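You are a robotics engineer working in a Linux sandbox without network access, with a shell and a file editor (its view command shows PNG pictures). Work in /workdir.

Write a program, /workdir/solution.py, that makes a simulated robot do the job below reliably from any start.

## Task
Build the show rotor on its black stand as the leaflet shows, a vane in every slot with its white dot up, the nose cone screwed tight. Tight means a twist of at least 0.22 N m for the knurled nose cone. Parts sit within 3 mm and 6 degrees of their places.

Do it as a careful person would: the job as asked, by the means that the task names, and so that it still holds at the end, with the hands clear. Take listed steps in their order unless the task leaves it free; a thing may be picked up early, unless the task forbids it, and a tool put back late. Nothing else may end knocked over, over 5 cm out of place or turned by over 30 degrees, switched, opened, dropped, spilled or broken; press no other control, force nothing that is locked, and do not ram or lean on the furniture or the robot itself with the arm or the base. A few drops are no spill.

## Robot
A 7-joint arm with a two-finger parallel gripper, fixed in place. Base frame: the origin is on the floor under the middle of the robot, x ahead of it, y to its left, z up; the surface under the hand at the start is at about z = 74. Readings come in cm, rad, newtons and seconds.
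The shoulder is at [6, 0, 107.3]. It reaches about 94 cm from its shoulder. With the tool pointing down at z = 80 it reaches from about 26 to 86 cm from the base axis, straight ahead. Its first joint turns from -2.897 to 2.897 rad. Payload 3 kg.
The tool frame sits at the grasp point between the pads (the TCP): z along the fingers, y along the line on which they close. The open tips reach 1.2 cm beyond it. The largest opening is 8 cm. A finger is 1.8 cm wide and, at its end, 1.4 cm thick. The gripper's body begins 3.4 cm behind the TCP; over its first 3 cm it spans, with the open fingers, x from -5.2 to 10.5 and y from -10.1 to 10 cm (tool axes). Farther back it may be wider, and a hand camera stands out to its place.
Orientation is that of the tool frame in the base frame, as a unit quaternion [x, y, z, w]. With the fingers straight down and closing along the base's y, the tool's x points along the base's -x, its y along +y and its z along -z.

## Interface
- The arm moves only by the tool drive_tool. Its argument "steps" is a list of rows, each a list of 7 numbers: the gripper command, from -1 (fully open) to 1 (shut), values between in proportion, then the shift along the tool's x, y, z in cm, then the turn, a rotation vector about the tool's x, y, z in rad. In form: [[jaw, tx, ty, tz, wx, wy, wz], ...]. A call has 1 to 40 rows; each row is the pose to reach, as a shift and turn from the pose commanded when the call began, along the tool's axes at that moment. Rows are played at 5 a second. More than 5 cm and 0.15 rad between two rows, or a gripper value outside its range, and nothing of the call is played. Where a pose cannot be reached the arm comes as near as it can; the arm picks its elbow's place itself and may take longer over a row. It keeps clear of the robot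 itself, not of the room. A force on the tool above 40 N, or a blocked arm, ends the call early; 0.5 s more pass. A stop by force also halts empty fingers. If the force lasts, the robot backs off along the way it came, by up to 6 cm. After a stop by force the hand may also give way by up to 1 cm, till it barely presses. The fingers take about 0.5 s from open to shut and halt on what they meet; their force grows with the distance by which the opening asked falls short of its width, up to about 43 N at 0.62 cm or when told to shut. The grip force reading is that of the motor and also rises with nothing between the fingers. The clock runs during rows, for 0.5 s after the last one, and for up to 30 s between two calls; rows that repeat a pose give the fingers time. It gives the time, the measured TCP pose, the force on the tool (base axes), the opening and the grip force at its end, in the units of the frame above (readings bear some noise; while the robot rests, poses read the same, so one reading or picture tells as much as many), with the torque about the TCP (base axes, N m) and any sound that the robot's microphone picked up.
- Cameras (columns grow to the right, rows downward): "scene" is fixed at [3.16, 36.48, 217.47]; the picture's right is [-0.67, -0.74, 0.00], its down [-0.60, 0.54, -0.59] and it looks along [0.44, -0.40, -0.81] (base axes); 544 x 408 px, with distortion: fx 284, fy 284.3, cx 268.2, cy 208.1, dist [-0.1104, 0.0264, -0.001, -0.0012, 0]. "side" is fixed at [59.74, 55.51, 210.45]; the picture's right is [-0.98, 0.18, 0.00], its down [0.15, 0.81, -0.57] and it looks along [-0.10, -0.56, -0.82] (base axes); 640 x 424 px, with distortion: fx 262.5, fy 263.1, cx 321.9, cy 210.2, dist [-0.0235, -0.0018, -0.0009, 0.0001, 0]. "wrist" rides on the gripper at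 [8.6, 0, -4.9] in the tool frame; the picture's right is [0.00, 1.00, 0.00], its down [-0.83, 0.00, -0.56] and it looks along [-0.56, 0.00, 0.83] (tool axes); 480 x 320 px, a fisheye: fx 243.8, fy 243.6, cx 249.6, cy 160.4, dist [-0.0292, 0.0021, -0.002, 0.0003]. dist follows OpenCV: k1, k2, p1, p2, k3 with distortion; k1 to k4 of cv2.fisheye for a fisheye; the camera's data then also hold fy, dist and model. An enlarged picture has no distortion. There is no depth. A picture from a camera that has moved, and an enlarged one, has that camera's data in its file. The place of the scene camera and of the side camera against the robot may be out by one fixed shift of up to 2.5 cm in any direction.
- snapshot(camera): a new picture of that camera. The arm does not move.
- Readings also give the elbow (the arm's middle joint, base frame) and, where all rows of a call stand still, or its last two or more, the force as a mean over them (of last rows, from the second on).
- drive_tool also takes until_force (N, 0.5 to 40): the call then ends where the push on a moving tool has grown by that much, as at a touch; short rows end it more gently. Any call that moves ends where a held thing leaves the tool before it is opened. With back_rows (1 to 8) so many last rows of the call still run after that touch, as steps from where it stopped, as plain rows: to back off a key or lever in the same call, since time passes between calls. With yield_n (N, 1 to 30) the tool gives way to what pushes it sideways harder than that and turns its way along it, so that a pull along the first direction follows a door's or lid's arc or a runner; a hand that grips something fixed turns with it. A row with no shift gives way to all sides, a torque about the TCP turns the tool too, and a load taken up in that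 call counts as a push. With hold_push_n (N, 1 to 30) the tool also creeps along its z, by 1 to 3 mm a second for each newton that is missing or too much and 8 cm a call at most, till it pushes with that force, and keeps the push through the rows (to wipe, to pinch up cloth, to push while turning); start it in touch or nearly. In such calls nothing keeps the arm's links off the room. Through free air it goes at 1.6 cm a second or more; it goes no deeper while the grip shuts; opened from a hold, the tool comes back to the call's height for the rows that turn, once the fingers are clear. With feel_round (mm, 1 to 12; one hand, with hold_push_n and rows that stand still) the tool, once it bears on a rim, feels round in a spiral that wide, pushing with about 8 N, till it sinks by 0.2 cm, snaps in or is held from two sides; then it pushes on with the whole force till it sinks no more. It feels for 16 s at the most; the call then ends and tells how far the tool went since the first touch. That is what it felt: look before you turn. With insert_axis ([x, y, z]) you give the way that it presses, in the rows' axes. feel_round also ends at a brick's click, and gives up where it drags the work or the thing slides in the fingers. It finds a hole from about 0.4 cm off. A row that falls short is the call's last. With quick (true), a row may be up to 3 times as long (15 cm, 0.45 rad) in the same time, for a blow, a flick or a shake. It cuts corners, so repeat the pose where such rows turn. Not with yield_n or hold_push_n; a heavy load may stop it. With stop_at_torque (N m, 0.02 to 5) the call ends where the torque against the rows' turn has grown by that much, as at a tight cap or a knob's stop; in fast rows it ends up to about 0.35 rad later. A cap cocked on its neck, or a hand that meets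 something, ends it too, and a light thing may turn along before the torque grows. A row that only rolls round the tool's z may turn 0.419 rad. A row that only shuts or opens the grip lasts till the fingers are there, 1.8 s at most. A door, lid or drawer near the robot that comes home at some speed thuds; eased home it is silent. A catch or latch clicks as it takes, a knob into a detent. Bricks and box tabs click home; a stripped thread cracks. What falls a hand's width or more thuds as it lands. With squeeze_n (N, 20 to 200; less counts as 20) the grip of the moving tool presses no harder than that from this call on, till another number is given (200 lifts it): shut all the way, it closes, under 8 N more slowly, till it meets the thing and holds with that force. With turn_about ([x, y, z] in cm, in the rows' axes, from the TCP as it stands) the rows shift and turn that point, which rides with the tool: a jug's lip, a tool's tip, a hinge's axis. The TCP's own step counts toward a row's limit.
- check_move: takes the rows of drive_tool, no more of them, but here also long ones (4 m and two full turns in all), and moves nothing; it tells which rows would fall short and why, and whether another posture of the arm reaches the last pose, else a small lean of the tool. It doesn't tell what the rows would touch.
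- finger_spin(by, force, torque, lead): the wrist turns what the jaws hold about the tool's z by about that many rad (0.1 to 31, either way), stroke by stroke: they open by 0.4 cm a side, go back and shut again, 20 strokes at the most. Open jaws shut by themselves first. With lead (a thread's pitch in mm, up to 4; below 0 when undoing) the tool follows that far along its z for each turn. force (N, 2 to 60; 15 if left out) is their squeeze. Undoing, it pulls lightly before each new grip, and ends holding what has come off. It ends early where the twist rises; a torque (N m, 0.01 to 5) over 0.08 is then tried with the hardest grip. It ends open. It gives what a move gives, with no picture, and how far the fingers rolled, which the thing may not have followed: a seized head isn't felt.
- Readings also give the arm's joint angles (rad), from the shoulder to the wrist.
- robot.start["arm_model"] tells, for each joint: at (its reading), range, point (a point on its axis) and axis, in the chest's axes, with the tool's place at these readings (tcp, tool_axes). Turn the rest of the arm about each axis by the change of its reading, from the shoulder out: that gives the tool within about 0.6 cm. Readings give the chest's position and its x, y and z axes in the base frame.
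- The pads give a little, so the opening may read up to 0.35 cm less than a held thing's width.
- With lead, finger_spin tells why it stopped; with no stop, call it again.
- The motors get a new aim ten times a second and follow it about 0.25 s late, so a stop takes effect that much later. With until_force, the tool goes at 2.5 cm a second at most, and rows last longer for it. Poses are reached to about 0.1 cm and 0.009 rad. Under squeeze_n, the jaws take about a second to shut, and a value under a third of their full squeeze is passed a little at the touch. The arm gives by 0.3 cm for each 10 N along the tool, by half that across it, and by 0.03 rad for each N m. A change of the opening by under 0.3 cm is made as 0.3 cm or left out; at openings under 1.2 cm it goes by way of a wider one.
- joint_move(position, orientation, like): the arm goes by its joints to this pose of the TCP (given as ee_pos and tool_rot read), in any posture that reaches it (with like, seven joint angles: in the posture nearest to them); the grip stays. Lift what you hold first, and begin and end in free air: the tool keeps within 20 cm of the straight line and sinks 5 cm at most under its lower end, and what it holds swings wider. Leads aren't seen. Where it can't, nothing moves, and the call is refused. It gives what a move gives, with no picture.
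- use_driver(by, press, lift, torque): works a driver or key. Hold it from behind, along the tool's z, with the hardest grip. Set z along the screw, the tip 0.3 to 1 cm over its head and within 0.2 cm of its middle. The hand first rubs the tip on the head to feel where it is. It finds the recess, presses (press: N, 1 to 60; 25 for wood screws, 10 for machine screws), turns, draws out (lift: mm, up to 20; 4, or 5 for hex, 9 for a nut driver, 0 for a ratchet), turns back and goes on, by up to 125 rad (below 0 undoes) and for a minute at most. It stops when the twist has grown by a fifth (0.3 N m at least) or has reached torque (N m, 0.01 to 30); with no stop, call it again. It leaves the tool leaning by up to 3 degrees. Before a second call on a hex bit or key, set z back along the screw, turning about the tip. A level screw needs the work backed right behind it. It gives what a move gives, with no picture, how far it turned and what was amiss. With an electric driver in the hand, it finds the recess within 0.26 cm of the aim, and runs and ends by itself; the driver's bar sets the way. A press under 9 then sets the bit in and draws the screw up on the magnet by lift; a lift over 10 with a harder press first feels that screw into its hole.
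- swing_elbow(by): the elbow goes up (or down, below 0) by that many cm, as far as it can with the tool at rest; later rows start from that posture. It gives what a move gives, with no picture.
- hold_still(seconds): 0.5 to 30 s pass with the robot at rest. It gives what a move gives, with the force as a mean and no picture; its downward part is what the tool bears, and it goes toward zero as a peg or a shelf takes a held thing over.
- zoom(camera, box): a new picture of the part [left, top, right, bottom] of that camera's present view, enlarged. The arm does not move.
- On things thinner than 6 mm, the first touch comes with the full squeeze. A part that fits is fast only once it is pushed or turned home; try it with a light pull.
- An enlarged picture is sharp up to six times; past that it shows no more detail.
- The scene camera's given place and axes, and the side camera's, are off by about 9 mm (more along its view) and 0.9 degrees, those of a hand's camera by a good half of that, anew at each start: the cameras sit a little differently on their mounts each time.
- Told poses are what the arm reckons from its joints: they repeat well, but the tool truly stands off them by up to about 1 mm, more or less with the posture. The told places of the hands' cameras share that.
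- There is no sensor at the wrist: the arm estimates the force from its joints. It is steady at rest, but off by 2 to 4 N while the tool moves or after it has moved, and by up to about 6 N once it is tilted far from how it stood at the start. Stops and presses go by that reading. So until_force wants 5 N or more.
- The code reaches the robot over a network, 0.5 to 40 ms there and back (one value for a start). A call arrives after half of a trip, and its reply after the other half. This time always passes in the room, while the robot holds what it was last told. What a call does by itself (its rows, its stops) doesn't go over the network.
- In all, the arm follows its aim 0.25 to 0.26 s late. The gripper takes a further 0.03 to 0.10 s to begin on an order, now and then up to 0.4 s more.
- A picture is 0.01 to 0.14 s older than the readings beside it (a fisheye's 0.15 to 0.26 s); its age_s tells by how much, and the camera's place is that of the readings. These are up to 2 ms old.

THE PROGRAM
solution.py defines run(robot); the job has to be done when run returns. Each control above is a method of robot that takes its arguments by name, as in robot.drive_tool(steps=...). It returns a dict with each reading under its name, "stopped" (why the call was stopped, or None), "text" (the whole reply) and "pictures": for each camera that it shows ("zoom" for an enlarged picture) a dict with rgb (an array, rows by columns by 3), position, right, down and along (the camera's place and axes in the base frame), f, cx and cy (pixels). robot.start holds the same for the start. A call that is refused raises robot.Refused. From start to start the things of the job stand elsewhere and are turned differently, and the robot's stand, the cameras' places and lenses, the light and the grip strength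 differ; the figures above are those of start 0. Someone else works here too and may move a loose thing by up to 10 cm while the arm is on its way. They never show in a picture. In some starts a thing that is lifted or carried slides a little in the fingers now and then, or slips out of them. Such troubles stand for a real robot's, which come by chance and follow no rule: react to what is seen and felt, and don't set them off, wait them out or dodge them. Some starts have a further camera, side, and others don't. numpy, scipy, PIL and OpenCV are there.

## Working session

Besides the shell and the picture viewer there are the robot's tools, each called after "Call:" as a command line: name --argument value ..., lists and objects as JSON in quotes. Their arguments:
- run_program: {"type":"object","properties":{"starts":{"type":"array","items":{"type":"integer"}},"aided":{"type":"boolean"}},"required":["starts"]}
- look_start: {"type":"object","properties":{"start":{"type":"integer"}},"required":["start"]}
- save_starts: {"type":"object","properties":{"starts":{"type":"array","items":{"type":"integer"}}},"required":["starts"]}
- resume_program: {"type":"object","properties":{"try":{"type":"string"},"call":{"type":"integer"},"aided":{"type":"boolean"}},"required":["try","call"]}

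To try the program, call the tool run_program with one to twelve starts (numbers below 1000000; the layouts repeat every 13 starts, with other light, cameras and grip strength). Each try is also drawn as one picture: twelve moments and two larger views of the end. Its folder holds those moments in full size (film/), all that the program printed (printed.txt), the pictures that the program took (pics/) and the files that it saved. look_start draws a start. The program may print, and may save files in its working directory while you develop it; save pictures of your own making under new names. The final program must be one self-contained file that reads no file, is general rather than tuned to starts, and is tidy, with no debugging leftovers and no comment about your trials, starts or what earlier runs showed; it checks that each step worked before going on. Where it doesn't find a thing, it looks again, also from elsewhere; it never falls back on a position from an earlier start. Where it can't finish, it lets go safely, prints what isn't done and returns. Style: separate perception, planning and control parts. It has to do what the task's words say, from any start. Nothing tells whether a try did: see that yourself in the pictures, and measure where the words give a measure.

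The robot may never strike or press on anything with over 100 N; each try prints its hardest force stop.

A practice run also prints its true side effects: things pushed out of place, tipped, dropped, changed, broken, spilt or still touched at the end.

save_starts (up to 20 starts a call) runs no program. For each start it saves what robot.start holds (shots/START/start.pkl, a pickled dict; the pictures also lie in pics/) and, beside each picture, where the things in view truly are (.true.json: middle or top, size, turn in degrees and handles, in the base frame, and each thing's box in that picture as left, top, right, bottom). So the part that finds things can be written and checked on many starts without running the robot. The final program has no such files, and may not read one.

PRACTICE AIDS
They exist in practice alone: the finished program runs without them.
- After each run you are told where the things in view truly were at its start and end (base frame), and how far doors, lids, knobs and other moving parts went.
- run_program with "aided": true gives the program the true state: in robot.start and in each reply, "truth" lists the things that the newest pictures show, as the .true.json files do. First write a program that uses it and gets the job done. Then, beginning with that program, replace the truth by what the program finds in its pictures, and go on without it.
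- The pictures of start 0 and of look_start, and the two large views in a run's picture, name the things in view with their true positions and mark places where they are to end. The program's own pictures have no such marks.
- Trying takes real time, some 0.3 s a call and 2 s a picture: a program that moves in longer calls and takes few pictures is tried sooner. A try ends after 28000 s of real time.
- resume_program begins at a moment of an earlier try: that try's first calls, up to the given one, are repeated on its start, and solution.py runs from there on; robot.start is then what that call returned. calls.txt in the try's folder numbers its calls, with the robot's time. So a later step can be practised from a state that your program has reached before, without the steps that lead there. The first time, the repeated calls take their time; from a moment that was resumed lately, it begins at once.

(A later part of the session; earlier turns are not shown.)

```bash
cd /workdir; wc -l src/*.py; cat build.sh; cat src/p4_finding.py
```

```text
   122 src/p1_geometry.py
   201 src/p2_shapes.py
   272 src/p3_vision.py
   565 src/p4_finding.py
   492 src/p5_planning.py
    94 src/p6_control.py
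   501 src/p7_job.py
  2247 total
#!/bin/sh
# build.sh [dev tail ...] : solution.py = src/p*.py + tails ; lib.py = the same without tails
cd /workdir && cat src/p*.py > lib.py && cat lib.py "$@" > solution.py
# ======================================================================================================
# Perception: finding the things on the table
# ======================================================================================================


@dataclass(eq=False)
class Thing:
    """A shape at a pose; `measured` once a close view has shown it, `set_aside` once it is put on a free spot."""
    shape: Shape
    pose: np.ndarray
    measured: bool = False
    set_aside: bool = False

    @property
    def middle(self):
        return point_of(self.pose, self.shape.middle)

    @property
    def cloud(self):
        return moved(self.pose, self.shape.cloud)


def resting(shape, poses, height):
    """The poses raised or lowered until the shape's lowest point is at this height."""
    bottom = moved(poses, shape.edges[:, 0])[..., 2].min(axis=-1)
    return shift(np.multiply.outer(height - bottom, Z)) @ poses


def blueness(view):
    """+1 where the picture has a vane's blue, -1 where it clearly has not."""
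    red, _, blue = np.moveaxis(view.blurred(1) / view.lens.cast, 2, 0)
    return np.clip(((blue - red) / (blue + red + 12) - 0.17) / 0.08, -1, 1)


def paleness(view):
    """+1 where the picture is much lighter than the table, -1 where it is not."""
    light = view.blurred(1).max(axis=2)
    return np.clip((light / np.percentile(light, 40) - 1.4) / 0.2, -1, 1)


def glint(view):
    """How much brighter than their surroundings and than the table small spots are, like the cone's highlight."""
    light, cm = np.log(view.blurred(1).mean(axis=2) + 10), view.focal / 50
    spot = cv2.getStructuringElement(cv2.MORPH_ELLIPSE, [int(4.5 * cm) | 1] * 2)
    around = cv2.morphologyEx(light, cv2.MORPH_OPEN, spot)
    return np.clip(cv2.GaussianBlur(light - np.maximum(around, np.median(light)), (0, 0), 0.6 * cm), 1e-3, 0.7)


def dot_evidence(view, vane, others=()):
    """+1 if the view shows the white dot where a vane at this pose has it, -1 if it shows none there, else 0."""
    spots = moved(vane, DOT + ring(np.vstack([circle(0.17, 12), circle(0.36, 12)]), 0))
    if unit(view.eye - spots[0]) @ vane[:3, 2] < 0.25 or not unscreened(view, spots, others).all():
        return 0
    inside, outside = sample(view.blurred(1), view.project(spots)[None])[0, :, 0].reshape(2, -1)
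    step, glare = np.percentile(inside - outside, 40), np.median(outside) > 200
    return 1 if step > 22 else -int(step < 12 and not glare)


class Ground:
    """A level square of cells round a point, onto which pictures are laid."""

    def __init__(self, centre, reach, cell):
        self.centre, self.cell, self.half = np.asarray(centre, float), cell, int(reach / cell)
        steps = np.arange(-self.half, self.half + 1) * cell
        self.points = self.centre + np.stack(np.meshgrid(steps, steps, [0], indexing="ij"), axis=-1)[:, :, 0]

    def shadows(self, clouds, eye):
        """For each cloud, the cells in front of which the eye sees it."""
        x, y, z = np.moveaxis(clouds - eye.astype(np.float32), 2, 0)
        start = ((eye - self.centre) / self.cell).tolist()
        stretch = -start[2] / np.minimum(z, -0.1)
        i, j = (np.clip(ray * stretch + (begin + self.half + 1.5), 0, 2 * self.half + 2).astype(int)
                for ray, begin in zip((x, y), start))
        masks = np.zeros((len(clouds), 2 * self.half + 3, 2 * self.half + 3), np.uint8)
        masks[np.arange(len(clouds))[:, None], i, j] = 1
        return masks[:, 1:-1, 1:-1]

    def outline_of(self, thing, eye):
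        """The cells that a thing covers, with a little to spare."""
        mask = self.shadows(thing.cloud[None], eye)[0]
        size = int((2.5 if thing.shape is LEAFLET else 0.5) / self.cell) | 1
        mask = cv2.morphologyEx(mask, cv2.MORPH_CLOSE, np.ones((size + 2, size + 2)))
        return cv2.dilate(mask, np.ones((3, 3))) > 0

    def lay(self, view, image):
        """The picture's values at the cells, and which cells it shows."""
        return sample(image, view.project(self.points)), view.shows(self.points)

    def evidence(self, views, colour, others):
        """One map of a colour for each view; 0 where the view shows nothing, or one of the other things."""
        maps = []
        for view in views:
            values, shown = self.lay(view, colour(view))
            for other in others:
                shown &= ~self.outline_of(other, view.eye)
            maps.append((values * shown).astype(np.float32))
        return np.array(maps)

    def peaks(self, values, apart_by, count):
        """The places of the highest values, and those values."""
        tops = np.argwhere((values == ndimage.maximum_filter(values, int(2 * apart_by / self.cell) + 1)) & (values > 0))
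        tops = tops[np.argsort(-values[tuple(tops.T)])[:count]]
        return self.points[tuple(tops.T)], values[tuple(tops.T)]


def slide(shape, poses, views, colour, others, centre, reach, cell):
    """Slides each pose, which stands at the centre, to where its silhouette covers most of a colour and
    leaves least round it. Gives the poses, best first, and the best one's balance (1 if it is all that colour)."""
    stencil = Ground(centre, 1.5 * shape.radius, cell)
    ground = Ground(centre, 1.5 * shape.radius + reach, cell)
    views = [view for view in views if view.shows(ground.points[::4, ::4]).any()]
    if not views:
        return poses, 0.0
    clouds, maps = moved(poses, shape.surface(0.7 * cell)).astype(np.float32), ground.evidence(views, colour, others)
    spectrum, masks, padded = 0, [], [fft.next_fast_len(len(maps[0]), True)] * 2
    for view, evidence in zip(views, maps):
        masks.append(np.array([cv2.morphologyEx(mask, cv2.MORPH_CLOSE, np.ones((3, 3)))
                               for mask in stencil.shadows(clouds, view.eye)], np.float32))
        stencils = 1.5 * masks[-1] - 0.5 * np.array([cv2.dilate(mask, np.ones((5, 5))) for mask in masks[-1]])
        spectrum += fft.rfft2(evidence, padded) * fft.rfft2(stencils, padded).conj()
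    steps = 2 * (ground.half - stencil.half) + 1
    scores = fft.irfft2(spectrum, padded)[:, :steps, :steps]
    flat = scores.reshape(len(poses), -1)
    corners = np.column_stack(np.unravel_index(flat.argmax(axis=1), scores.shape[1:]))
    order = np.argsort(-flat.max(axis=1))
    (i, j), size = corners[order[0]], 2 * stencil.half + 1
    covered = maps[:, i:i + size, j:j + size] * np.array([mask[order[0]] for mask in masks])
    slid = shift(ring((corners - ground.half + stencil.half) * cell, 0)) @ poses
    return slid[order], covered.sum() / (np.abs(covered).sum() + 2 / cell ** 2)


class Stain:
    """A vane's colour round a place in one picture, on a coarse grid, with the depth of what may hide it."""
    CELL = 0.22

    def __init__(self, view, place, reach, others):
        self.view, self.size, self.step = view, int(2 * reach / self.CELL), self.CELL / view.pixel_size(place)
        self.corner = (view.project(place) - self.step * self.size / 2).astype(np.float32)
        pixels = self.corner + self.step * (0.5 + np.stack(np.indices([self.size] * 2), axis=2))
        self.depth = sample(np.minimum(view.hand_depth, 999).astype(np.float32), pixels / 4 - 0.5).ravel()
        colour = sample(cv2.GaussianBlur(blueness(view), (0, 0), 0.3 * self.step), pixels)
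        colour[np.any((pixels < 0) | (pixels > view.size), axis=2)] = 0
        for other in others:
            cells, depths = self.cells(other.pose[None], other.shape.surface(0.15))
            np.minimum.at(self.depth, cells, depths + 0.3)
            if other.shape is VANE:
                covered = np.bincount(cells.ravel(), minlength=colour.size).reshape(colour.shape) > 0
                colour[ndimage.binary_dilation(covered) & (colour > 0)] = 0
        self.colour = np.pad(colour[1:-1, 1:-1], 1).ravel()

    def cells(self, poses, points):
        """For each pose, the cells that its points fall in, and their depths."""
        pixels, depths = self.view.project_many(poses, points)
        i, j = np.clip((pixels - self.corner) / self.step, 0, self.size - 1).astype(int).transpose(2, 0, 1)
        return i * self.size + j, depths

    def shown(self, poses, points):
        """The cells of the points, and an empty one for those that are hidden."""
        cells, depths = self.cells(poses, points)
        return cells * (depths < self.depth[cells])

    def cover(self, poses):
        """How much of the colour a vane covers at each pose, less what it covers of other colours."""
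        masks = np.zeros((len(poses), self.colour.size), np.float32)
        masks[np.arange(len(poses))[:, None], self.shown(poses, VANE.surface(0.25))] = 1
        return masks @ self.colour


def stray_vane(views, centre, others):
    """The pose of a vane on the rotor or under it: where the views agree on a blue that the other things do not
    explain. None if there is no such place."""
    def votes(points):
        return sum(stain.colour[stain.shown(np.eye(4)[None], points)[0]] for stain in stains)

    stains, steps = [Stain(view, centre + 5 * Z, 17, others) for view in views], np.arange(-13, 13.1, 0.4)
    offsets = np.column_stack(spread(steps, steps, np.arange(0.4, 11, 0.4)))
    agreed = np.clip(votes(centre + offsets) - 1, 0, 1) * (np.linalg.norm(offsets * (1, 1, 0.7), axis=1) < 13)
    density = ndimage.gaussian_filter(agreed.reshape(len(steps), len(steps), -1), 2.5, mode="constant")
    if density.max() < 0.03:
        return None
    guesses = tumble(views, centre + offsets[density.argmax()], others)
    found, _ = identify(VANE, views, guesses, ANYHOW, others, bed=(centre[2], np.inf))
    return found if votes(moved(found, VANE.cloud)).mean() > 1 else None


def tumble(views, place, others):
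    """Poses, turned in any way, in which a vane near the place best explains the blue in the views."""
    stains, random = [Stain(view, place, 6.2, others) for view in views], np.random.default_rng(0)

    def best_first(poses):
        return poses[np.argsort(-sum(stain.cover(poses @ shift(-VANE.middle)) for stain in stains))]

    poses = pose(Rotation.random(4000, random).as_matrix(), place + random.normal(size=(4000, 3)) * 0.8)
    for size, count in zip(np.geomspace(0.6, 0.08, 14), np.geomspace(150, 24, 14).astype(int)):
        poses = np.repeat(distinct(best_first(poses), count, max(size, 0.25)), 1200 // count, axis=0)
        shakes = random.normal(size=(len(poses), 6)) * size * [1, 1, 1, 0.35, 0.35, 0.35]
        shakes[::1200 // count] = 0
        poses = pose(rotation(shakes[:, 3:]) @ poses[:, :3, :3], poses[:, :3, 3] + shakes[:, :3])
    for found in distinct(best_first(poses), 6):
        yield from found @ shift(-VANE.middle) @ np.array([np.eye(4), TURNED_OVER])


def topple(shape, views, middle, others):
    """The pose and support of a round part that may lean, lie or be upside down near a point."""
    looks, tilt, count = (KNURLED_CONE, 1.73, 24) if shape is CONE else (shape, 0.33, 6)
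    turns = pose(rotation(np.vstack([np.zeros(3), tilt * ring(circle(1, count), 0)])), middle)
    poses = (np.concatenate([turns, turns @ spin(X, np.pi)]) if shape is PLATE else turns) @ shift(-shape.middle)

    def from_view(view):
        guesses = (scan(looks, [view], at, 1.5, np.pi / SLOTS * (shape is DISC), others)[0] for at in poses)
        found, _ = best_of(fit(shape, [view], guess, ANYHOW, COARSE, others) for guess in guesses)
        return fit(shape, views, found, ANYHOW, (0.4,) + COARSE, others)

    return best_of(map(from_view, views))


def glints(views, centre, reach, others):
    """Likely places of the cone, on the centre's level, and how bright its highlight is at each."""
    ground = Ground(centre + 3.2 * Z, reach, 0.3)
    maps = ground.evidence(views, glint, others)
    places, brightness = ground.peaks(ndimage.gaussian_filter(mean_seen(maps), 2), 3, 5)
    return places - 3.2 * Z, brightness


def mean_seen(maps):
    """The mean of some maps of evidence over those that show each cell."""
    return np.maximum(maps, 0).sum(axis=0) / np.maximum(np.sum(maps != 0, axis=0), 2)


def ring_votes(rings, views, centre, reach, others):
    """Likely places, on the centre's level, of a thing with these level rings (radius, height)."""
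    votes = 0
    for radius, height in rings:
        ground = Ground(centre + height * Z, reach, 0.3)
        offsets = Ground(np.zeros(3), radius + 1, 0.3).points
        band = np.exp(-0.5 * ((np.linalg.norm(offsets, axis=2) - radius) / 0.25) ** 2)
        kernels = level(2 * heading(offsets)) * (band / band.sum())[..., None]
        trend = 0
        for view in views:
            colours, shown = ground.lay(view, view.blurred(1))
            for other in others:
                shown &= ~ground.outline_of(other, view.eye)
            trend += doubled_normals(*np.gradient(colours, axis=(0, 1)), 8) * shown[..., None]
        votes += sum(cv2.filter2D(trend[..., k], -1, kernels[..., k]) for k in (0, 1))
    return ground.peaks(votes, 2, 5)[0] - height * Z


# The level rings (radius, height) by which round things are found.
RINGS = {STAND: [(6.15, 0.9), (3, FLANGE_TOP)], DISC: [(4.5, DISC_TOP), (1.85, HUB_TOP)],
         PLATE: [(4.3, 0.2), (2.37, PLATE_TOP)], CONE: [(2.1, 1.8)]}
UPTURNED_PLATE_RINGS = [(4.4, PLATE_TOP), (2.0, PLATE_TOP)]

# How far a fit may shift and turn a thing along the base axes.
ON_TABLE = (0.5, 0.5, 0.05, 0.003, 0.003, 0.2)
NEARLY_LEVEL = (0.5, 0.5, 0.1, 0.01, 0.01, 0.2)
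ON_STAND = (0.15, 0.15, 0.05, 0.002, 0.002, 0.04)
IN_HAND = (0.2, 0.2, 0.2, 0.05, 0.05, 0.05)
ANYHOW = (0.5, 0.5, 0.5, 0.2, 0.2, 0.2)

# The support that settles where a part is, in wide and in close pictures, and the handicap of an odd pose.
SURE_FROM_AFAR = {DISC: 0.62, PLATE: 0.65, CONE: 0.85}
CLEARLY_SEEN = {DISC: 0.5, PLATE: 0.5, CONE: 0.72}
SURE = {DISC: 0.5, VANE: 0.5, PLATE: 0.45, CONE: 0.4}
ODD = 0.08

# A vane with its dot down, and one that sags in its slot until the plate holds it.
TURNED_OVER = shift(VANE_HEIGHT * Z) @ spin(X, np.pi)
HANGING = shift(1.7 * X) @ spin(Y, 0.1) @ shift(-1.7 * X)


class Scene:
    """What is known to be on the table. `rotor` holds the stand and the parts that are mounted on it; `doubts`
    holds the places where a close look did not show what was expected."""

    def __init__(self):
        self.table = 74.0
        self.rotor, self.loose, self.furniture, self.doubts = [], [], [], []

    @property
    def stand(self):
        return self.rotor[0]

    @property
    def things(self):
        return self.rotor + self.loose + self.furniture

    def besides(self, thing):
        return [other for other in self.things if other is not thing]
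< truncated lines 301-324 >
...n the centre's level where a round thing may be, each with a merit."""
        masked = self.things if centre[2] < self.table + FLANGE_TOP else []
        leads = list(zip(*glints(views, centre, reach, masked))) if shape is CONE else []
        if shape is not CONE or astray:
            masked = [thing for thing in masked if thing.shape is not HOLDER]
            for rings in [RINGS[shape]] + [UPTURNED_PLATE_RINGS] * (astray and shape is PLATE):
                leads += [(place, 0) for place in ring_votes(rings, views, centre, reach, masked)
                          if all(gap_between(place, other) > 1 for other, _ in leads)]
        return leads

    def find_round(self, shape, views, centre, reach, astray=False, last_seen=()):
        """The best place for a round thing on the centre's level, and its support. One that is astray may lean
        or lie."""
        others, best = [other for other in self.things if other.shape is not HOLDER], (None, 0)
        leads = self.leads(shape, views, centre, reach, astray)
        for place in last_seen:
            merits = [merit for at, merit in leads if gap_between(at, place) < 2]
            leads.append((place, 0.15 + max(merits, default=0)))
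        for place, merit in leads:
            near = [view for view in views if view.shows(place[None])[0]]
            if not near:
                continue
            if astray:
                fits = [topple(shape, near, place + shape.middle, others)]
            else:
                guesses = scan(shape, near, upright(place), 1.2, np.pi / SLOTS * (shape is DISC), count=2)
                fits = [fit(shape, near, guess, ON_TABLE, COARSE, others) for guess in guesses]
            for found, support in fits:
                thing = Thing(shape, found)
                best = best_of([best, (thing, support + merit - self.doubt(thing) - ODD * astray)])
        return best

    def find_at_rotor(self, shape, views):
        """A round part that close views show on the rotor or under it, and its support."""
        centre, best = self.on_table(self.stand.middle), (None, 0)
        others = self.near(self.stand, 20) + [self.stand]
        for place, _ in self.leads(shape, views, centre + 9 * Z, 8, True) + self.leads(shape, views, centre, 12, True):
            clear = [view for view in views if unscreened(view, place + shape.cloud[::20], others).mean() > 0.6]
            if len(clear) > 1:
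                found, _ = topple(shape, clear[:2], place + shape.middle, others)
                support = np.mean([fit(shape, [view], found, IN_HAND, FINE, others)[1] for view in clear])
                thing = Thing(shape, found, measured=True)
                best = best_of([best, (thing, support - self.doubt(thing))])
        return best

    def find_pale(self, shape, views, yaws, cell):
        """The best place for a holder or the leaflet in the work area, and its balance of colour."""
        found, reach = upright(self.on_table(self.stand.middle)), 42
        for turns in (yaws, np.radians(np.arange(-9, 10, 3))):
            guesses = found @ spin(Z, turns)
            poses, balance = slide(shape, guesses, views, paleness, self.furniture, found[:3, 3], reach, cell)
            found, reach = poses[0], 6
        turns = [found, found @ spin(Z, np.pi)] if shape is HOLDER else [found]
        fits = [fit(shape, views, turn, ON_TABLE, (0.6, 0.4) + COARSE, self.furniture) for turn in turns]
        return Thing(shape, best_of(fits)[0]), balance

    def match_vane(self, views, place, rolls, cell, known=None):
        """Poses of a vane near the place, best first, and the balance of colour."""
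        centre = self.on_table(place) + 1.1 * Z
        yaws, rolls = spread(np.radians(np.arange(0, 360, 12)), np.radians(rolls))
        poses = resting(VANE, shift(centre) @ spin(Z, yaws) @ spin(X, rolls) @ shift(-VANE.middle), self.table)
        return slide(VANE, poses, views, blueness, self.screens(known), centre, 3, cell)

    def find_vanes(self, views, close_views, count):
        """Takes the likeliest vanes as the loose things, and tells whether all are clearly seen. Close views of the
        rotor show those that have strayed there."""
        ground, merits = Ground(self.on_table(self.stand.middle) + 1.1 * Z, 55, 0.4), {}
        maps = ground.evidence(views, blueness, self.screens())
        for _ in range(count + 4):
            places, strength = ground.peaks(ndimage.gaussian_filter(mean_seen(maps), 3), 3, 1)
            if sum(merit > 0.3 for merit in merits.values()) >= count or not len(places) or strength[0] < 0.06:
                break
            poses, balance = self.match_vane(views, places[0], (0, 25, -25, 90, -90), 0.25)
            vane = Thing(VANE, poses[0])
            maps *= ~np.array([ground.outline_of(vane, view.eye) for view in views])
            maps *= gap_between(ground.points, places[0]) > 1
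            if balance > -0.2:
                self.loose.append(vane)
                merits[vane] = min(balance, 0.25 if close_views and self.at_rotor(vane) else 1) - 2 * self.doubt(vane)
        self.loose = [vane for vane in merits if merits[vane] > 0.3]
        for stray in self.strays(close_views) if close_views and count else ():
            merits = {vane: merit for vane, merit in merits.items()
                      if merit > 0.3 or gap_between(vane.middle, stray.middle) > 4}
            merits[stray] = 0.8 - 2 * self.doubt(stray)
        self.loose = sorted(merits, key=merits.get, reverse=True)[:count]
        return sum(merit > 0.2 for merit in merits.values()) >= count

    def strays(self, views):
        """The loose vanes that lie on the rotor or under it."""
        known, found = self.rotor + self.near(self.stand, 24, self.loose), []
        while len(found) < 4:
            at = stray_vane(views, self.on_table(self.stand.middle), known + found)
            if at is None:
                break
            found.append(Thing(VANE, at, measured=True))
        return found

    def find_furniture(self, views):
        self.furniture = []
        away = heading(self.stand.middle - np.mean([view.eye for view in views], axis=0))
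        searches = [(LEAFLET, away + np.radians(np.arange(-100, 101, 10)), 1.0)]
        for shape, yaws, cell in searches + 2 * [(HOLDER, np.radians(np.arange(0, 180, 10)), 0.5)]:
            thing, balance = self.find_pale(shape, views, yaws, cell)
            if balance > 0.1:
                self.furniture.append(thing)

    def find_parts(self, views, wanted, close_views=(), before=()):
        """Looks afresh for the loose parts whose shapes are wanted, and tells whether all are clearly seen. A part
        that was not among the things known before may have fallen, which close views of the rotor help to tell."""
        self.loose, centre = [], self.on_table(self.stand.middle)
        clear = self.find_vanes(views, close_views, wanted.count(VANE))
        for shape in (shape for shape in (PLATE, DISC, CONE) if shape in wanted):
            last_seen = [self.on_table(thing.middle) for thing in before if thing.shape is shape]
            best = self.find_round(shape, views, centre, 55, last_seen=last_seen)
            if close_views and not last_seen and best[1] < SURE_FROM_AFAR[shape]:
                thing, support = self.find_at_rotor(shape, close_views)
                fallen = (thing, 1) if support > 0.55 else self.find_round(shape, views, centre, 55, astray=True)
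                best = best_of([best, fallen])
            if best[1] > 0.3:
                self.loose.append(best[0])
            clear = clear and best[1] > CLEARLY_SEEN[shape]
        return clear

    def near(self, thing, reach, among=None):
        """The other things that may stand before this one in a picture from close by."""
        return [other for other in (self.things if among is None else among)
                if other is not thing and other.shape not in (HOLDER, LEAFLET)
                and gap_between(other.middle, thing.middle) < reach + other.shape.radius]

    def bed(self, thing):
        """The heights between which a thing can rest: the table's, and that of whatever may be under it."""
        tops = [other.cloud[:, 2].max() for other in self.besides(thing) if other.shape is not LEAFLET
                and level_gap(other.middle, thing.middle) < other.shape.radius + thing.shape.radius + 2]
        return self.table, max(tops, default=self.table)

    def measure_vane(self, vane, view, others):
        def guesses():
            yield from scan(VANE, [view], vane.pose, 1.2, 0.2, others)
            poses, balance = self.match_vane([view], vane.middle, np.arange(-75, 91, 15), 0.15, vane)
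            for guess in distinct(poses, 3 * (balance > 0.3)):
                yield from (scan(VANE, [view], turned, 0.4, 0.1, others)[0] for turned in (guess, guess @ TURNED_OVER))
            yield from tumble([view], vane.middle, others)

        return identify(VANE, [view], guesses(), ANYHOW, others, bed=self.bed(vane))

    def measure_round(self, thing, view, others):
        shape, turn = thing.shape, np.pi / SLOTS * (thing.shape is DISC)
        on_table = thing.middle[2] < self.table + shape.middle[2] + 0.5 and np.sin(lean_of(thing.pose)) < 0.05
        freedom = NEARLY_LEVEL if on_table else ANYHOW
        guesses = (guess for reach in (1.2, 0.6)
                   for guess in scan(shape, [view], thing.pose, reach, turn, others, count=3))
        found, support = identify(shape, [view], guesses, freedom, others, bed=self.bed(thing))
        if support < WELL_SUPPORTED:
            guesses = topple(shape, [view], thing.middle, others)[:1]
            toppled = identify(shape, [view], guesses, ANYHOW, others, bed=self.bed(thing))
            if toppled[1] > support + ODD:
                (found, support), freedom = toppled, ANYHOW
        if shape is DISC:
            found, _ = best_of(fit(DISC, [view], found @ spin(Z, 2 * turn * k), freedom, FINE[-2:], others)
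                               for k in range(SLOTS // 2))
        return found, support

    def inspect(self, thing, view):
        """Measures a loose thing in a close view; tells whether it is about where it was thought to be."""
        measure = self.measure_vane if thing.shape is VANE else self.measure_round
        found, support = measure(thing, view, self.near(thing, 8))
        if support > SURE[thing.shape]:
            thing.pose, thing.measured = found, True
        return support > SURE[thing.shape]


def distinct(poses, count, angle=0.4):
    """The first few poses that are turned clearly apart."""
    chosen = []
    while len(poses) and len(chosen) < count:
        chosen.append(poses[0])
        poses = poses[np.sum(poses[:, :3, :3] * poses[0, :3, :3], axis=(1, 2)) < 1 + 2 * np.cos(angle)]
    return chosen


def identify(shape, views, guesses, freedom, others, best=(None, -np.inf), bed=(-np.inf, np.inf)):
    """The pose that the views bear out best, found from the guesses, and its support. A fit whose lowest point is
    not within the heights of its bed counts less, and is tried again there. A vane's dot helps to tell its top."""
    def astray(found):
        bottom = moved(found, shape.cloud)[:, 2].min()
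        return np.clip(bottom, bed[0] - 0.25, bed[1] + 0.6) - bottom

    def weighed(found, support):
        fits, ray, rise = [(found, support)], views[0].eye - found[:3, 3], astray(found)
        if 0 < abs(rise) < 1.5 and support > 0.4:
            guess = shift(ray / ray[2] * (rise + 0.25 * np.sign(rise))) @ found
            fits.append(fit(shape, views, guess, IN_HAND, COARSE + FINE, others))
        return best_of((found, support - 0.3 * abs(astray(found))) for found, support in fits)

    def dots(vane):
        return sum(dot_evidence(view, vane, others) for view in views)

    for guess in guesses:
        best = best_of([weighed(*fit(shape, views, guess, freedom, COARSE + FINE, others)), best])
        if best[1] > WELL_SUPPORTED:
            break
    found, support = best_of([best, weighed(*refit(shape, views, *best, freedom, others))])
    if shape is VANE and dots(found @ TURNED_OVER) > dots(found):
        turned = weighed(*fit(VANE, views, found @ TURNED_OVER, IN_HAND, COARSE[2:] + FINE, others))
        return turned if turned[1] > support - 0.2 else (found, support)
    return found, support


def mostly_hidden(shape, supposed, view, others):
    shown, whole = (len(seen_edges(shape, supposed, view, 0.2, screens)[0]) for screens in (others, ()))
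    return shown < 0.35 * whole


def measure_held(shape, view, expected, others):
    """The pose of the part in the fingers, or None if the view does not show it there. It may be at one of the
    expected poses, or have slid and turned between the pads."""
    def guesses():
        pads = view.tool[:3, [2, 0, 1]].T
        for guess in expected:
            yield from scan(shape, [view], guess, 0.8, 0.2, others, pads)
            yield from scan(shape, [view], guess, 0.6, 0.25 * (shape is not CONE), others)
        looks = KNURLED_CONE if shape is CONE else shape
        for turn in [*spin(Y, [0, 0.35, -0.35, 0.7, -0.7, 1.1, -1.1]), *spin(X, [0.22, -0.22])]:
            turned = shift(-0.5 * Z) @ view.tool @ turn @ inverse(view.tool) @ expected[0]
            yield from scan(looks, [view], turned, 1.5, 0.2, others, pads)
        if shape is VANE:
            yield from tumble([view], point_of(expected[0], VANE.middle), others)

    if mostly_hidden(shape, expected[0], view, others):
        return expected[0]
    found, support = fit(shape, [view], expected[0], IN_HAND, COARSE[2:] + FINE, others)
    support += 0.1 * (np.less(apart(found, expected[0]), (0.25, 0.07)).all() and support > SURE[shape])
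    further = guesses() if support < WELL_SUPPORTED else ()
    found, support = identify(shape, [view], further, ANYHOW, others, (found, support))
    return found if support > SURE[shape] else None


def measure_mounted(shape, view, supposed, others):
    """The pose in which the view shows the stand or a part on it; it may differ a little from view to view."""
    best = fit(shape, [view], supposed, ON_STAND, COARSE[2:] + FINE, others)
    for guess in scan(shape, [view], supposed, 0.45, 0.06, others, count=3) if best[1] < 0.72 else ():
        best = best_of([best, fit(shape, [view], guess, ON_STAND, FINE, others)])
    return best[0]


def sits_on(seat, shape, view, others):
    """The part as it sits on this seat, if the view shows it there; else None. A vane hangs a little."""
    guess = seat @ HANGING if shape is VANE else seat
    first = fit(shape, [view], guess, IN_HAND, COARSE[2:] + FINE, others)
    found, support = identify(shape, [view], (), IN_HAND, others, first)
    distance = gap_between(point_of(found, shape.middle), point_of(guess, shape.middle))
    if support < SURE[shape] or distance > 0.4 or lean_of(found) > 0.3:
        return None
    return Thing(shape, found if shape is DISC else guess)
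```

```bash
cd /workdir; cat src/p7_job.py
```

```text
# ======================================================================================================
# The job
# ======================================================================================================


NAMES = {DISC: "disc", VANE: "vane", PLATE: "locking plate", CONE: "nose cone"}
TIGHT = 0.26                            # N m, with a margin for the noise of the reading
THREAD_LEAD, THREAD_ANGLE = 1.25, 34.0  # mm a turn; rad from the first touch to the seat
KNURL_GRIP = 1.4                        # height of the tool's point over the cone's bottom

# Places from which the table is overlooked (distance from the shoulder, height, shifts to the side), and
# directions from which the rotor is searched (turn, pitch).
SURVEYS = [(44, 46, (-30, 0, 30)), (32, 40, (-42, -14, 14, 42)), (56, 38, (-36, -12, 12, 36))]
ROUND_THE_ROTOR = [(0, 0.5), (2.1, -0.2), (1.1, -0.3), (0, -0.3), (-1.1, -0.3), (-2.1, -0.2)]


class Job:
    """The steps of the build. `held` is the thing in the fingers and `grip` its pose in the tool frame."""

    def __init__(self, robot):
        self.arm, self.kinematics = Arm(robot), Kinematics(robot.start)
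        self.lens, self.scene = Lens(robot.start["pictures"]["wrist"]), Scene()
        self.held, self.grip = None, None
        self.tried_grasps, self.tight = [], False

    @property
    def missing(self):
        return ORDER[max(len(self.scene.rotor) - 1, 0):]

    def bearing(self, point):
        return heading(point - self.kinematics.shoulder)

    def space(self, without=None):
        return Space(self.scene.besides(without), self.scene.table)

    # ---- Moving and looking

    def travel(self, goal, joints=None):
        """Goes through free air to a pose, after backing out of any tight place."""
        arm, space = self.arm, self.space(self.held)
        boxes = padded_hand(arm.width, moved(self.grip, self.held.shape.cloud) if self.held else None)
        if joints is None:
            (joints,), (cost,) = self.kinematics.postures(goal[None])
            if np.isinf(cost) or space.room([goal], boxes) < 1.5:
                raise Setback("a viewpoint is out of reach")
        for _ in range(3):
            if space.room([arm.tool, shift(2 * Z) @ arm.tool, shift(4 * Z) @ arm.tool], boxes, 0.5) < 0.3:
                ways = [shift(np.outer([1, 2, 3], back)) @ arm.aim for back in (Z, -arm.aim[:3, 2])]
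                arm.withdraw(max(ways, key=lambda way: space.room(way, boxes, 0.2))[-1])
        route = plan_route(self.kinematics, space, arm.joints, joints, boxes)
        if route is None:
            raise Setback("there is no free way")
        for posture in route[:-1]:
            self.swing(posture)
        self.swing(joints, goal)

    def swing(self, joints, goal=None, halvings=2):
        """Goes to a posture, in shorter legs if the robot refuses."""
        if goal is None:
            goal = self.kinematics.forward(joints[None])[0][0]
        try:
            self.arm.expect(self.arm.swing(goal, joints))
        except self.arm.robot.Refused as refusal:
            if not halvings:
                raise Setback(f"a move was refused ({refusal})") from refusal
            self.swing((self.arm.joints + joints) / 2, None, halvings - 1)
            self.swing(joints, goal, halvings - 1)

    def picture(self, box):
        return View(self.arm.enlarge(box), self.lens, self.arm.tool[:3, 3], self.arm.width)

    def look(self, target, radius):
        return self.picture(self.lens.box(self.arm.tool, target, radius))

    def overview(self, bearing, aside, out=44, height=46):
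        """Wide pictures from high above."""
        place = point_of(upright(self.scene.on_table(self.kinematics.shoulder), bearing), (out, aside, height))
        self.travel(shift(place) @ fingers_down(bearing + np.pi, -0.05))
        lefts = [(aside < 0) * 105 + 90] if abs(aside) > 20 else [50, 235]
        return [self.picture([left, 0, left + 215, 215]) for left in lefts]

    def find_stand(self):
        ahead = self.bearing(self.arm.tool[:3, 3])
        for bearing in ahead + np.array([0, 0.9, -0.9, 1.7, -1.7]):
            views = self.overview(bearing, 0)
            centre = self.scene.on_table(self.kinematics.shoulder + 55 * level(bearing))
            stand, support = self.scene.find_round(STAND, views, centre, 50)
            if support > 0.4:
                self.scene.rotor = [stand]
                return
        raise Setback("the stand was not found")

    def look_round(self, out, height, asides):
        views = []
        for aside in asides:
            with suppress(Setback):
                views += self.overview(self.bearing(self.scene.stand.middle), aside, out, height)
        if not views:
            raise Setback("the table cannot be overlooked")
        return views

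    def calibrate(self):
        """Measures the stand, the table's height and the camera's pose on the tool, from several sides."""
        stand, views = self.scene.stand, []
        target, inward = point_of(stand.pose, 4 * Z), self.bearing(stand.middle) + np.pi
        for turn, pitch, distance, aside in [(0, 0.0, 26, 0.45), (0, 0.5, 22, -0.45), (-1.5, 0.5, 30, 0.4),
                                             (-1.5, 0.1, 22, -0.1), (1.3, 0.4, 22, 0.1), (1.3, 0.0, 28, -0.4)]:
            with suppress(Setback):
                self.travel(viewpoint(self.lens, target, distance, inward + turn, pitch, aside))
                views.append(self.look(target, 7))
        if len(views) < 4:
            raise Setback("the stand cannot be seen from enough sides")
        stand.pose, support = calibrate(self.lens, views, stand.pose)
        if support < 0.55:
            raise Setback("the stand's pose is unclear")
        self.scene.table = stand.pose[2, 3]

    def get_bearings(self):
        self.scene = Scene()
        self.find_stand()
        views = self.look_round(*SURVEYS[0])
        self.lens.balance(views)
        self.scene.find_furniture(views)
        self.calibrate()
        self.survey(views)

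    def survey(self, views=(), close_views=(), first=0):
        """Finds the loose parts, from further places while some are not seen, and the furniture from the places
        that show it whole."""
        scene, views, before = self.scene, list(views), self.scene.loose
        for k in range(len(SURVEYS)):
            if k or not views:
                views += self.look_round(*SURVEYS[(first + k) % len(SURVEYS)])
            if k == first == 0:
                scene.find_furniture(views)
            if scene.find_parts(views, self.missing, close_views, before):
                break

    # ---- Taking and leaving parts

    def inspect(self, thing):
        """Measures a loose thing, and those close to it, from where the hand is."""
        if not self.scene.inspect(thing, self.look(thing.middle, thing.shape.radius + 0.8)):
            self.scene.lose(thing)
            raise Setback(f"the {NAMES[thing.shape]} is not where it was")
        for other in self.scene.near(thing, 5):
            if other in self.scene.loose and not other.measured and self.lens.covers(self.arm.tool, other.middle):
                self.scene.inspect(other, self.look(other.middle, other.shape.radius + 0.8))

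    def plan_grasp(self, thing, seats=None, like=None):
        plan = partial(plan_grasp, self.kinematics, self.space(thing), thing, seats, self.tried_grasps, like)
        return plan() or plan(grasps=any_grasps)

    def approach(self, thing, seats):
        """Brings the open hand over a loose thing; gives the grasp that suits it as seen from there."""
        plan = self.plan_grasp(thing, seats)
        for _ in range(4):
            if plan is None:
                raise Setback(f"there is no way to take the {NAMES[thing.shape]}")
            self.arm.jaws(plan.width)
            self.travel(plan.hover, plan.joints)
            self.inspect(thing)
            plan = self.plan_grasp(thing, seats, self.arm.tool)
            if plan and self.within_a_line(plan):
                return plan
        raise Setback(f"the {NAMES[thing.shape]}'s pose is unclear")

    def within_a_line(self, plan):
        """Whether the arm can go on to a plan's pose without a new swing."""
        distance, angle = apart(plan.hover, self.arm.tool)
        there = distance < 0.5 and angle < 0.05
        return there or (angle < 0.45 and self.kinematics.follow([plan.tool], self.arm.joints)[1])

    def ease_to(self, goal, force):
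        """Goes straight to a pose, slowly at the end, or until something is met; tells how far short it stopped."""
        distance = apart(goal, self.arm.aim)[0]
        last_steps = between(goal, self.arm.aim, np.array([0.6, 0.35, 0.15, 0]) / max(distance, 0.6))
        self.arm.line(*last_steps, step=0.6, until_force=force)
        return apart(goal, self.arm.tool)[0]

    def descend(self, plan):
        """Goes from above a grasp down to it, with open jaws."""
        arm = self.arm
        if abs(plan.width - arm.width) > 0.3:
            arm.jaws(plan.width)
        arm.reach(plan.hover, plan.tool @ shift(-(HOVER if any(plan.aside) else 3) * Z))
        if self.ease_to(plan.tool, 9) > 0.3:
            arm.withdraw(plan.hover)
            raise Setback("the fingers met something")
        if arm.reply["stopped"]:
            arm.withdraw(shift(0.12 * Z) @ arm.aim)

    def pick(self, thing, seats=None):
        """Takes a thing and measures how it lies in the fingers."""
        arm, plan = self.arm, self.approach(thing, seats)
        self.tried_grasps.append(plan.tool)
        self.descend(plan)
        arm.jaws(0)
        grip, bottom = inverse(arm.tool) @ thing.pose, thing.cloud[:, 2].min()
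        self.held, self.grip = thing, squared(thing.shape, grip)
        if thing in self.scene.rotor:
            self.scene.rotor.remove(thing)
            self.scene.loose.append(thing)
        if any(plan.aside):
            raised = shift(SKIM * Z) @ arm.aim
            arm.expect(arm.line(raised, shift(plan.aside) @ raised, step=0.5, until_force=12))
        arm.withdraw(shift(HOVER * Z) @ arm.aim)
        self.check_grip([self.grip, grip])
        barely_held = hold_depth(thing.shape, self.grip) < 0.4 * hold_depth(thing.shape, grip)
        if barely_held and bottom < self.scene.table + 2:
            self.put_back(bottom)
            raise Setback(f"the {NAMES[thing.shape]} has slid to the fingertips")

    def check_grip(self, guesses=None, radius=None):
        """Measures the held part afresh; gives the view."""
        shape = self.held.shape
        if not self.arm.gripping:
            raise Setback(f"the fingers hold no {NAMES[shape]}")
        view = self.look(point_of(self.arm.tool @ self.grip, shape.middle), radius or shape.radius + 0.5)
        self.held.pose = view.tool @ self.grip
        found = measure_held(shape, view, view.tool @ np.array(guesses or [self.grip]), self.scene.near(self.held, 6))
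        if found is None:
            raise Setback(f"the {NAMES[shape]} is not in the fingers as it should be")
        self.held.pose, self.grip = found, inverse(view.tool) @ found
        return view

    def let_go(self, way):
        """Opens the jaws and leaves by a way that is given from the tool's pose."""
        arm = self.arm
        self.held.pose = arm.tool @ self.grip
        arm.jaws(released(arm.width))
        self.held = None
        arm.withdraw(*(arm.aim @ way))

    def put_back(self, height):
        """Lowers the held part straight down until its lowest point is at this height, and lets it go."""
        self.ease_to(shift((height - self.held.cloud[:, 2].min()) * Z) @ self.arm.aim, 7)
        self.let_go(shift([-HOVER * Z]))

    def set_down(self):
        """Puts the held part on a free spot."""
        thing, space = self.held, self.space(self.held)
        spot = free_spot(self.kinematics, self.scene, space)
        for _ in range(2):
            planned = self.grip
            plan = plan_rest(self.kinematics, space, thing.shape, self.grip, spot, self.arm.width)
            if plan is None:
                raise Setback(f"there is no way to set the {NAMES[thing.shape]} down")
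            self.travel(plan.hover, plan.joints)
            with suppress(Setback):
                self.check_grip()
            if not self.has_slid(planned):
                break
        self.ease_to(shift(0.02 * Z) @ plan.tool, 7)
        self.let_go(inverse(plan.tool) @ plan.way_back)
        thing.pose, thing.set_aside = plan.outcome, True

    def has_slid(self, grip):
        """Whether the held part now lies clearly otherwise in the fingers."""
        middle = shift(self.held.shape.middle)
        distance, angle = apart(grip @ middle, self.grip @ middle)
        return distance > 0.3 or angle > 0.1

    @cache
    def hemmed_in(self, thing):
        """Whether the growing rotor would keep the hand from a loose part."""
        scene = self.scene
        if thing.shape is DISC or scene.from_stand(thing) > 20:
            return False
        space = Space(finished(scene.rotor) + scene.furniture, scene.table)
        return scene.at_rotor(thing) or not at_ease(plan_grasp(self.kinematics, space, thing), thing)

    def make_room(self):
        """Moves the loose parts out of the way that could not be taken later."""
        while things := [thing for thing in self.scene.loose[::-1] if not thing.set_aside and self.hemmed_in(thing)]:
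            self.pick(self.choose(things))
            self.set_down()

    def choose(self, things):
        """The first of these things that can be taken, or else what is in their way: a loose thing, or at worst a
        mounted vane that hangs over one, or the plate that locks that vane."""
        scene, first = self.scene, things[0]
        neighbours = [other for thing in things for other in scene.near(thing, 10, scene.loose) if not other.set_aside]
        if first.measured and scene.at_rotor(first):
            free = scene.rotor[2:] if PLATE in self.missing else scene.rotor[-1:]
            neighbours += sorted(free, key=lambda part: gap_between(part.middle, first.middle))[:3]
        for thing in dict.fromkeys(things + neighbours):
            if self.plan_grasp(thing):
                return thing
        scene.lose(first)
        raise Setback("no part can be taken")

    # ---- Mounting

    def fetch(self, shape, seats):
        """Takes a part of this shape, by way of the table if need be, and plans how it goes on a seat."""
        things = sorted((thing for thing in self.scene.loose if thing.shape is shape), key=self.scene.from_stand)
        if not things:
            raise Setback(f"the {NAMES[shape]} was not found")
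        for _ in range(6):
            thing = self.choose(things)
            self.pick(thing, seats if thing.shape is shape else None)
            if thing.shape is shape:
                things = [thing]
                if self.plan_seat(seats):
                    return
            self.set_down()
        raise Setback(f"the {NAMES[shape]} cannot be taken the right way")

    def plan_seat(self, seats):
        shape = self.held.shape
        return fit_to_mount(shape, self.grip) and plan_seat(self.kinematics, self.space(self.held), shape, self.grip,
                                                           seats, self.arm.width)

    def carry(self, seats):
        """Carries the held part to above one of the seats; gives that seat."""
        for _ in range(3):
            planned, plan = self.grip, self.plan_seat(seats)
            if not plan:
                break
            self.travel(plan.hover, plan.joints)
            self.check_grip()
            if not self.has_slid(planned):
                return plan.tool @ planned
        raise Setback(f"the {NAMES[self.held.shape]} has turned in the fingers")

    def line_up(self, seat):
        """Brings the held part to just above a seat, by what the camera sees of it and of the rotor. Gives the
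        tool's pose for that, and the seat as seen."""
        arm, thing, rotor = self.arm, self.held, self.scene.rotor
        base, above = rotor[1 if thing.shape in (VANE, PLATE) else -1], shift(CLEAR[thing.shape] * Z)
        on_base, seen = inverse(base.pose) @ seat, base.pose
        goal = shift(0.4 * Z) @ above @ seat @ inverse(self.grip)
        for _ in range(5):
            arm.line(goal, step=1.0, until_force=10)
            view = self.check_grip(radius=5.0)
            seen = measure_mounted(base.shape, view, seen, [other for other in rotor if other is not base] + [thing])
            wanted = above @ seen @ on_base
            goal = wanted @ inverse(thing.pose) @ arm.aim
            gap = difference(wanted, thing.pose)
            if np.linalg.norm(gap[:2]) < 0.12 and abs(gap[2]) < 0.7 and np.linalg.norm(gap[3:]) < 0.03:
                return goal, seen @ on_base
            if not fit_to_mount(thing.shape, self.grip):
                break
            goal = shift(0.2 * Z) @ goal
        raise Setback(f"the {NAMES[thing.shape]} does not line up")

    def lower(self, seats):
        """Lowers the held part onto a seat; gives that seat. Further tries vary the distance from the camera, which
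        is what one picture tells least well."""
        arm, thing = self.arm, self.held
        for farther in (0, 0.08, -0.08):
            goal, seat = self.line_up(self.carry(seats))
            goal = shift(-farther * level(heading(goal[:3, 0]))) @ goal
            arm.line(goal, shift(-(CLEAR[thing.shape] + 0.1) * Z) @ goal, step=0.4, until_force=10)
            self.check_grip(radius=5.0)
            if thing.pose[2, 3] - seat[2, 3] < (1.05 if thing.shape is CONE else 0.25):
                return seat
            arm.withdraw(shift(2 * Z) @ goal, step=1.0)
            self.check_grip()
        raise Setback(f"the {NAMES[thing.shape]} does not go on")

    def twist_home(self):
        """One slow stroke with the hardest grip; tells whether the twist, less what the open hand reads, got
        to its mark."""
        arm, opening, twists = self.arm, self.arm.width, []
        start = arm.aim @ spin(Z, -np.clip(arm.joints[6] + 1.2 - self.kinematics.high[6], 0, 1.2))
        arm.withdraw(start)
        idle = np.mean(list(arm.twists(0.1, 9)))
        arm.withdraw(start)
        arm.jaws(0)
        for twist in arm.twists(0.05, 18):
            twists.append(twist - idle)
            tight = sum(twists[-4:]) / 4 > TIGHT
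            if tight:
                break
        arm.jaws(opening)
        return tight

    def tighten(self):
        """Runs the cone down its thread, with the fingers kept low on the knurl, until it is measured to be tight."""
        arm, to_go, seat = self.arm, THREAD_ANGLE, seats_on(self.scene.rotor[:-1])[0]
        for _ in range(8):
            rolled, stopped = arm.screw(np.clip(to_go, 2, 16), 1.2 * TIGHT, THREAD_LEAD)
            to_go = 0 if stopped else max(0, to_go - rolled)
            height = seat[2, 3] + KNURL_GRIP + 0.1 * THREAD_LEAD * to_go / (2 * np.pi)
            arm.line(shift((height - arm.tool[2, 3]) * Z) @ arm.aim, step=0.4, until_force=9)
            if not to_go and self.twist_home():
                arm.withdraw(shift(HOVER * Z) @ arm.aim)
                self.tight = self.seated(CONE, [seat], self.scene.rotor[:-1]) is not None
                break
        if not self.tight:
            raise Setback("the nose cone is not tight on its seat")

    def seated(self, shape, seats, others):
        """The part as it sits on one of the seats, seen from where the hand is; None if none sits there."""
        view = self.look(point_of(seats[0], shape.middle), shape.radius + 1.5)
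        return next(filter(None, (sits_on(seat, shape, view, others) for seat in seats)), None)

    def mount(self):
        """Mounts the next part."""
        scene, shape, seats = self.scene, self.missing[0], seats_on(self.scene.rotor)
        self.fetch(shape, seats)
        thing, seat = self.held, self.lower(seats)
        if shape is CONE:
            mounted, self.held = Thing(CONE, seat), None
        else:
            self.let_go(shift([-HOVER * Z]))
            mounted = self.seated(shape, [seat], scene.rotor)
        if mounted is None:
            raise Setback(f"the {NAMES[shape]} does not sit in its place")
        scene.loose.remove(thing)
        scene.rotor.append(mounted)
        self.tried_grasps = []

    def return_to_cone(self):
        """Brings the open jaws round the cone that already stands on the stud."""
        plan = self.plan_grasp(self.scene.rotor[-1], seats_on(self.scene.rotor[:-1]))
        if plan is None or plan.cost > DETOUR:
            raise Setback("there is no way to turn the nose cone")
        self.arm.jaws(plan.width)
        self.travel(plan.hover, plan.joints)
        self.descend(plan)

    # ---- The whole job

    def advance(self):
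        """Does the next step of the leaflet."""
        if self.missing:
            self.make_room()
            self.mount()
        else:
            self.return_to_cone()
        if not self.missing:
            self.tighten()

    def free_hand(self):
        """Sets down what is still in the fingers, and opens them."""
        if self.held:
            self.arm.jaws(0)
            if self.arm.gripping:
                with suppress(Setback):
                    self.check_grip()
                self.set_down()
            else:
                self.scene.loose.remove(self.held)
        self.held = None
        self.arm.jaws(max(self.arm.width, 2.0))

    def face_rotor(self, height, distance, turn, pitch):
        """Turns the camera on a point of the rotor's axis; gives that point."""
        target = point_of(self.scene.stand.pose, height * Z)
        self.travel(viewpoint(self.lens, target, distance, self.bearing(target) + np.pi + turn, pitch))
        return target

    def take_stock(self, attempt):
        """Finds out afresh whether the next part has come to sit on the rotor, and where the others are."""
        self.free_hand()
        rotor, turn, close_views = self.scene.rotor, (0, -0.4, 0.4)[(attempt - 1) % 3], []
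        self.face_rotor(8, 21, 3 * turn, 0.35)
        del rotor[len(ORDER):]
        shape, seat = self.missing[0], seats_on(rotor)[0]
        mounted = self.seated(shape, [seat, shift(0.6 * Z) @ seat] if shape is CONE else [seat], rotor)
        rotor += [mounted] if mounted else []
        if not self.missing:
            self.scene.loose = []
            return
        for side, pitch in ROUND_THE_ROTOR:
            with suppress(Setback):
                close_views.append(self.look(self.face_rotor(4, 33, side + turn, pitch), 14))
        self.survey(close_views=close_views, first=(attempt - 1) // 2 % len(SURVEYS))

    def persist(self, step, tries):
        """Does a step; after a setback, a refused call or a fit that breaks down, it takes stock and tries again."""
        for attempt in range(tries):
            try:
                if attempt and step != self.get_bearings:
                    self.take_stock(attempt)
                return step()
            except (Setback, self.arm.robot.Refused, ValueError) as setback:
                print(f"Setback: {setback}.")
        raise Setback("the same step failed again and again")

    def build(self):
        self.persist(self.get_bearings, 3)
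        while not self.tight:
            self.persist(self.advance, 14)


def run(robot):
    job = Job(robot)
    try:
        job.build()
        print("The rotor is built and its nose cone is tight.")
    except Setback as setback:
        left = [f"mounting the {NAMES[shape]}" for shape in job.missing] + ["tightening the nose cone"]
        print(f"Gave up: {setback}. Not done: {', '.join(left)}.")
    finally:
        with suppress(Setback):
            job.free_hand()
            job.arm.withdraw(shift(8 * Z) @ job.arm.aim)
```

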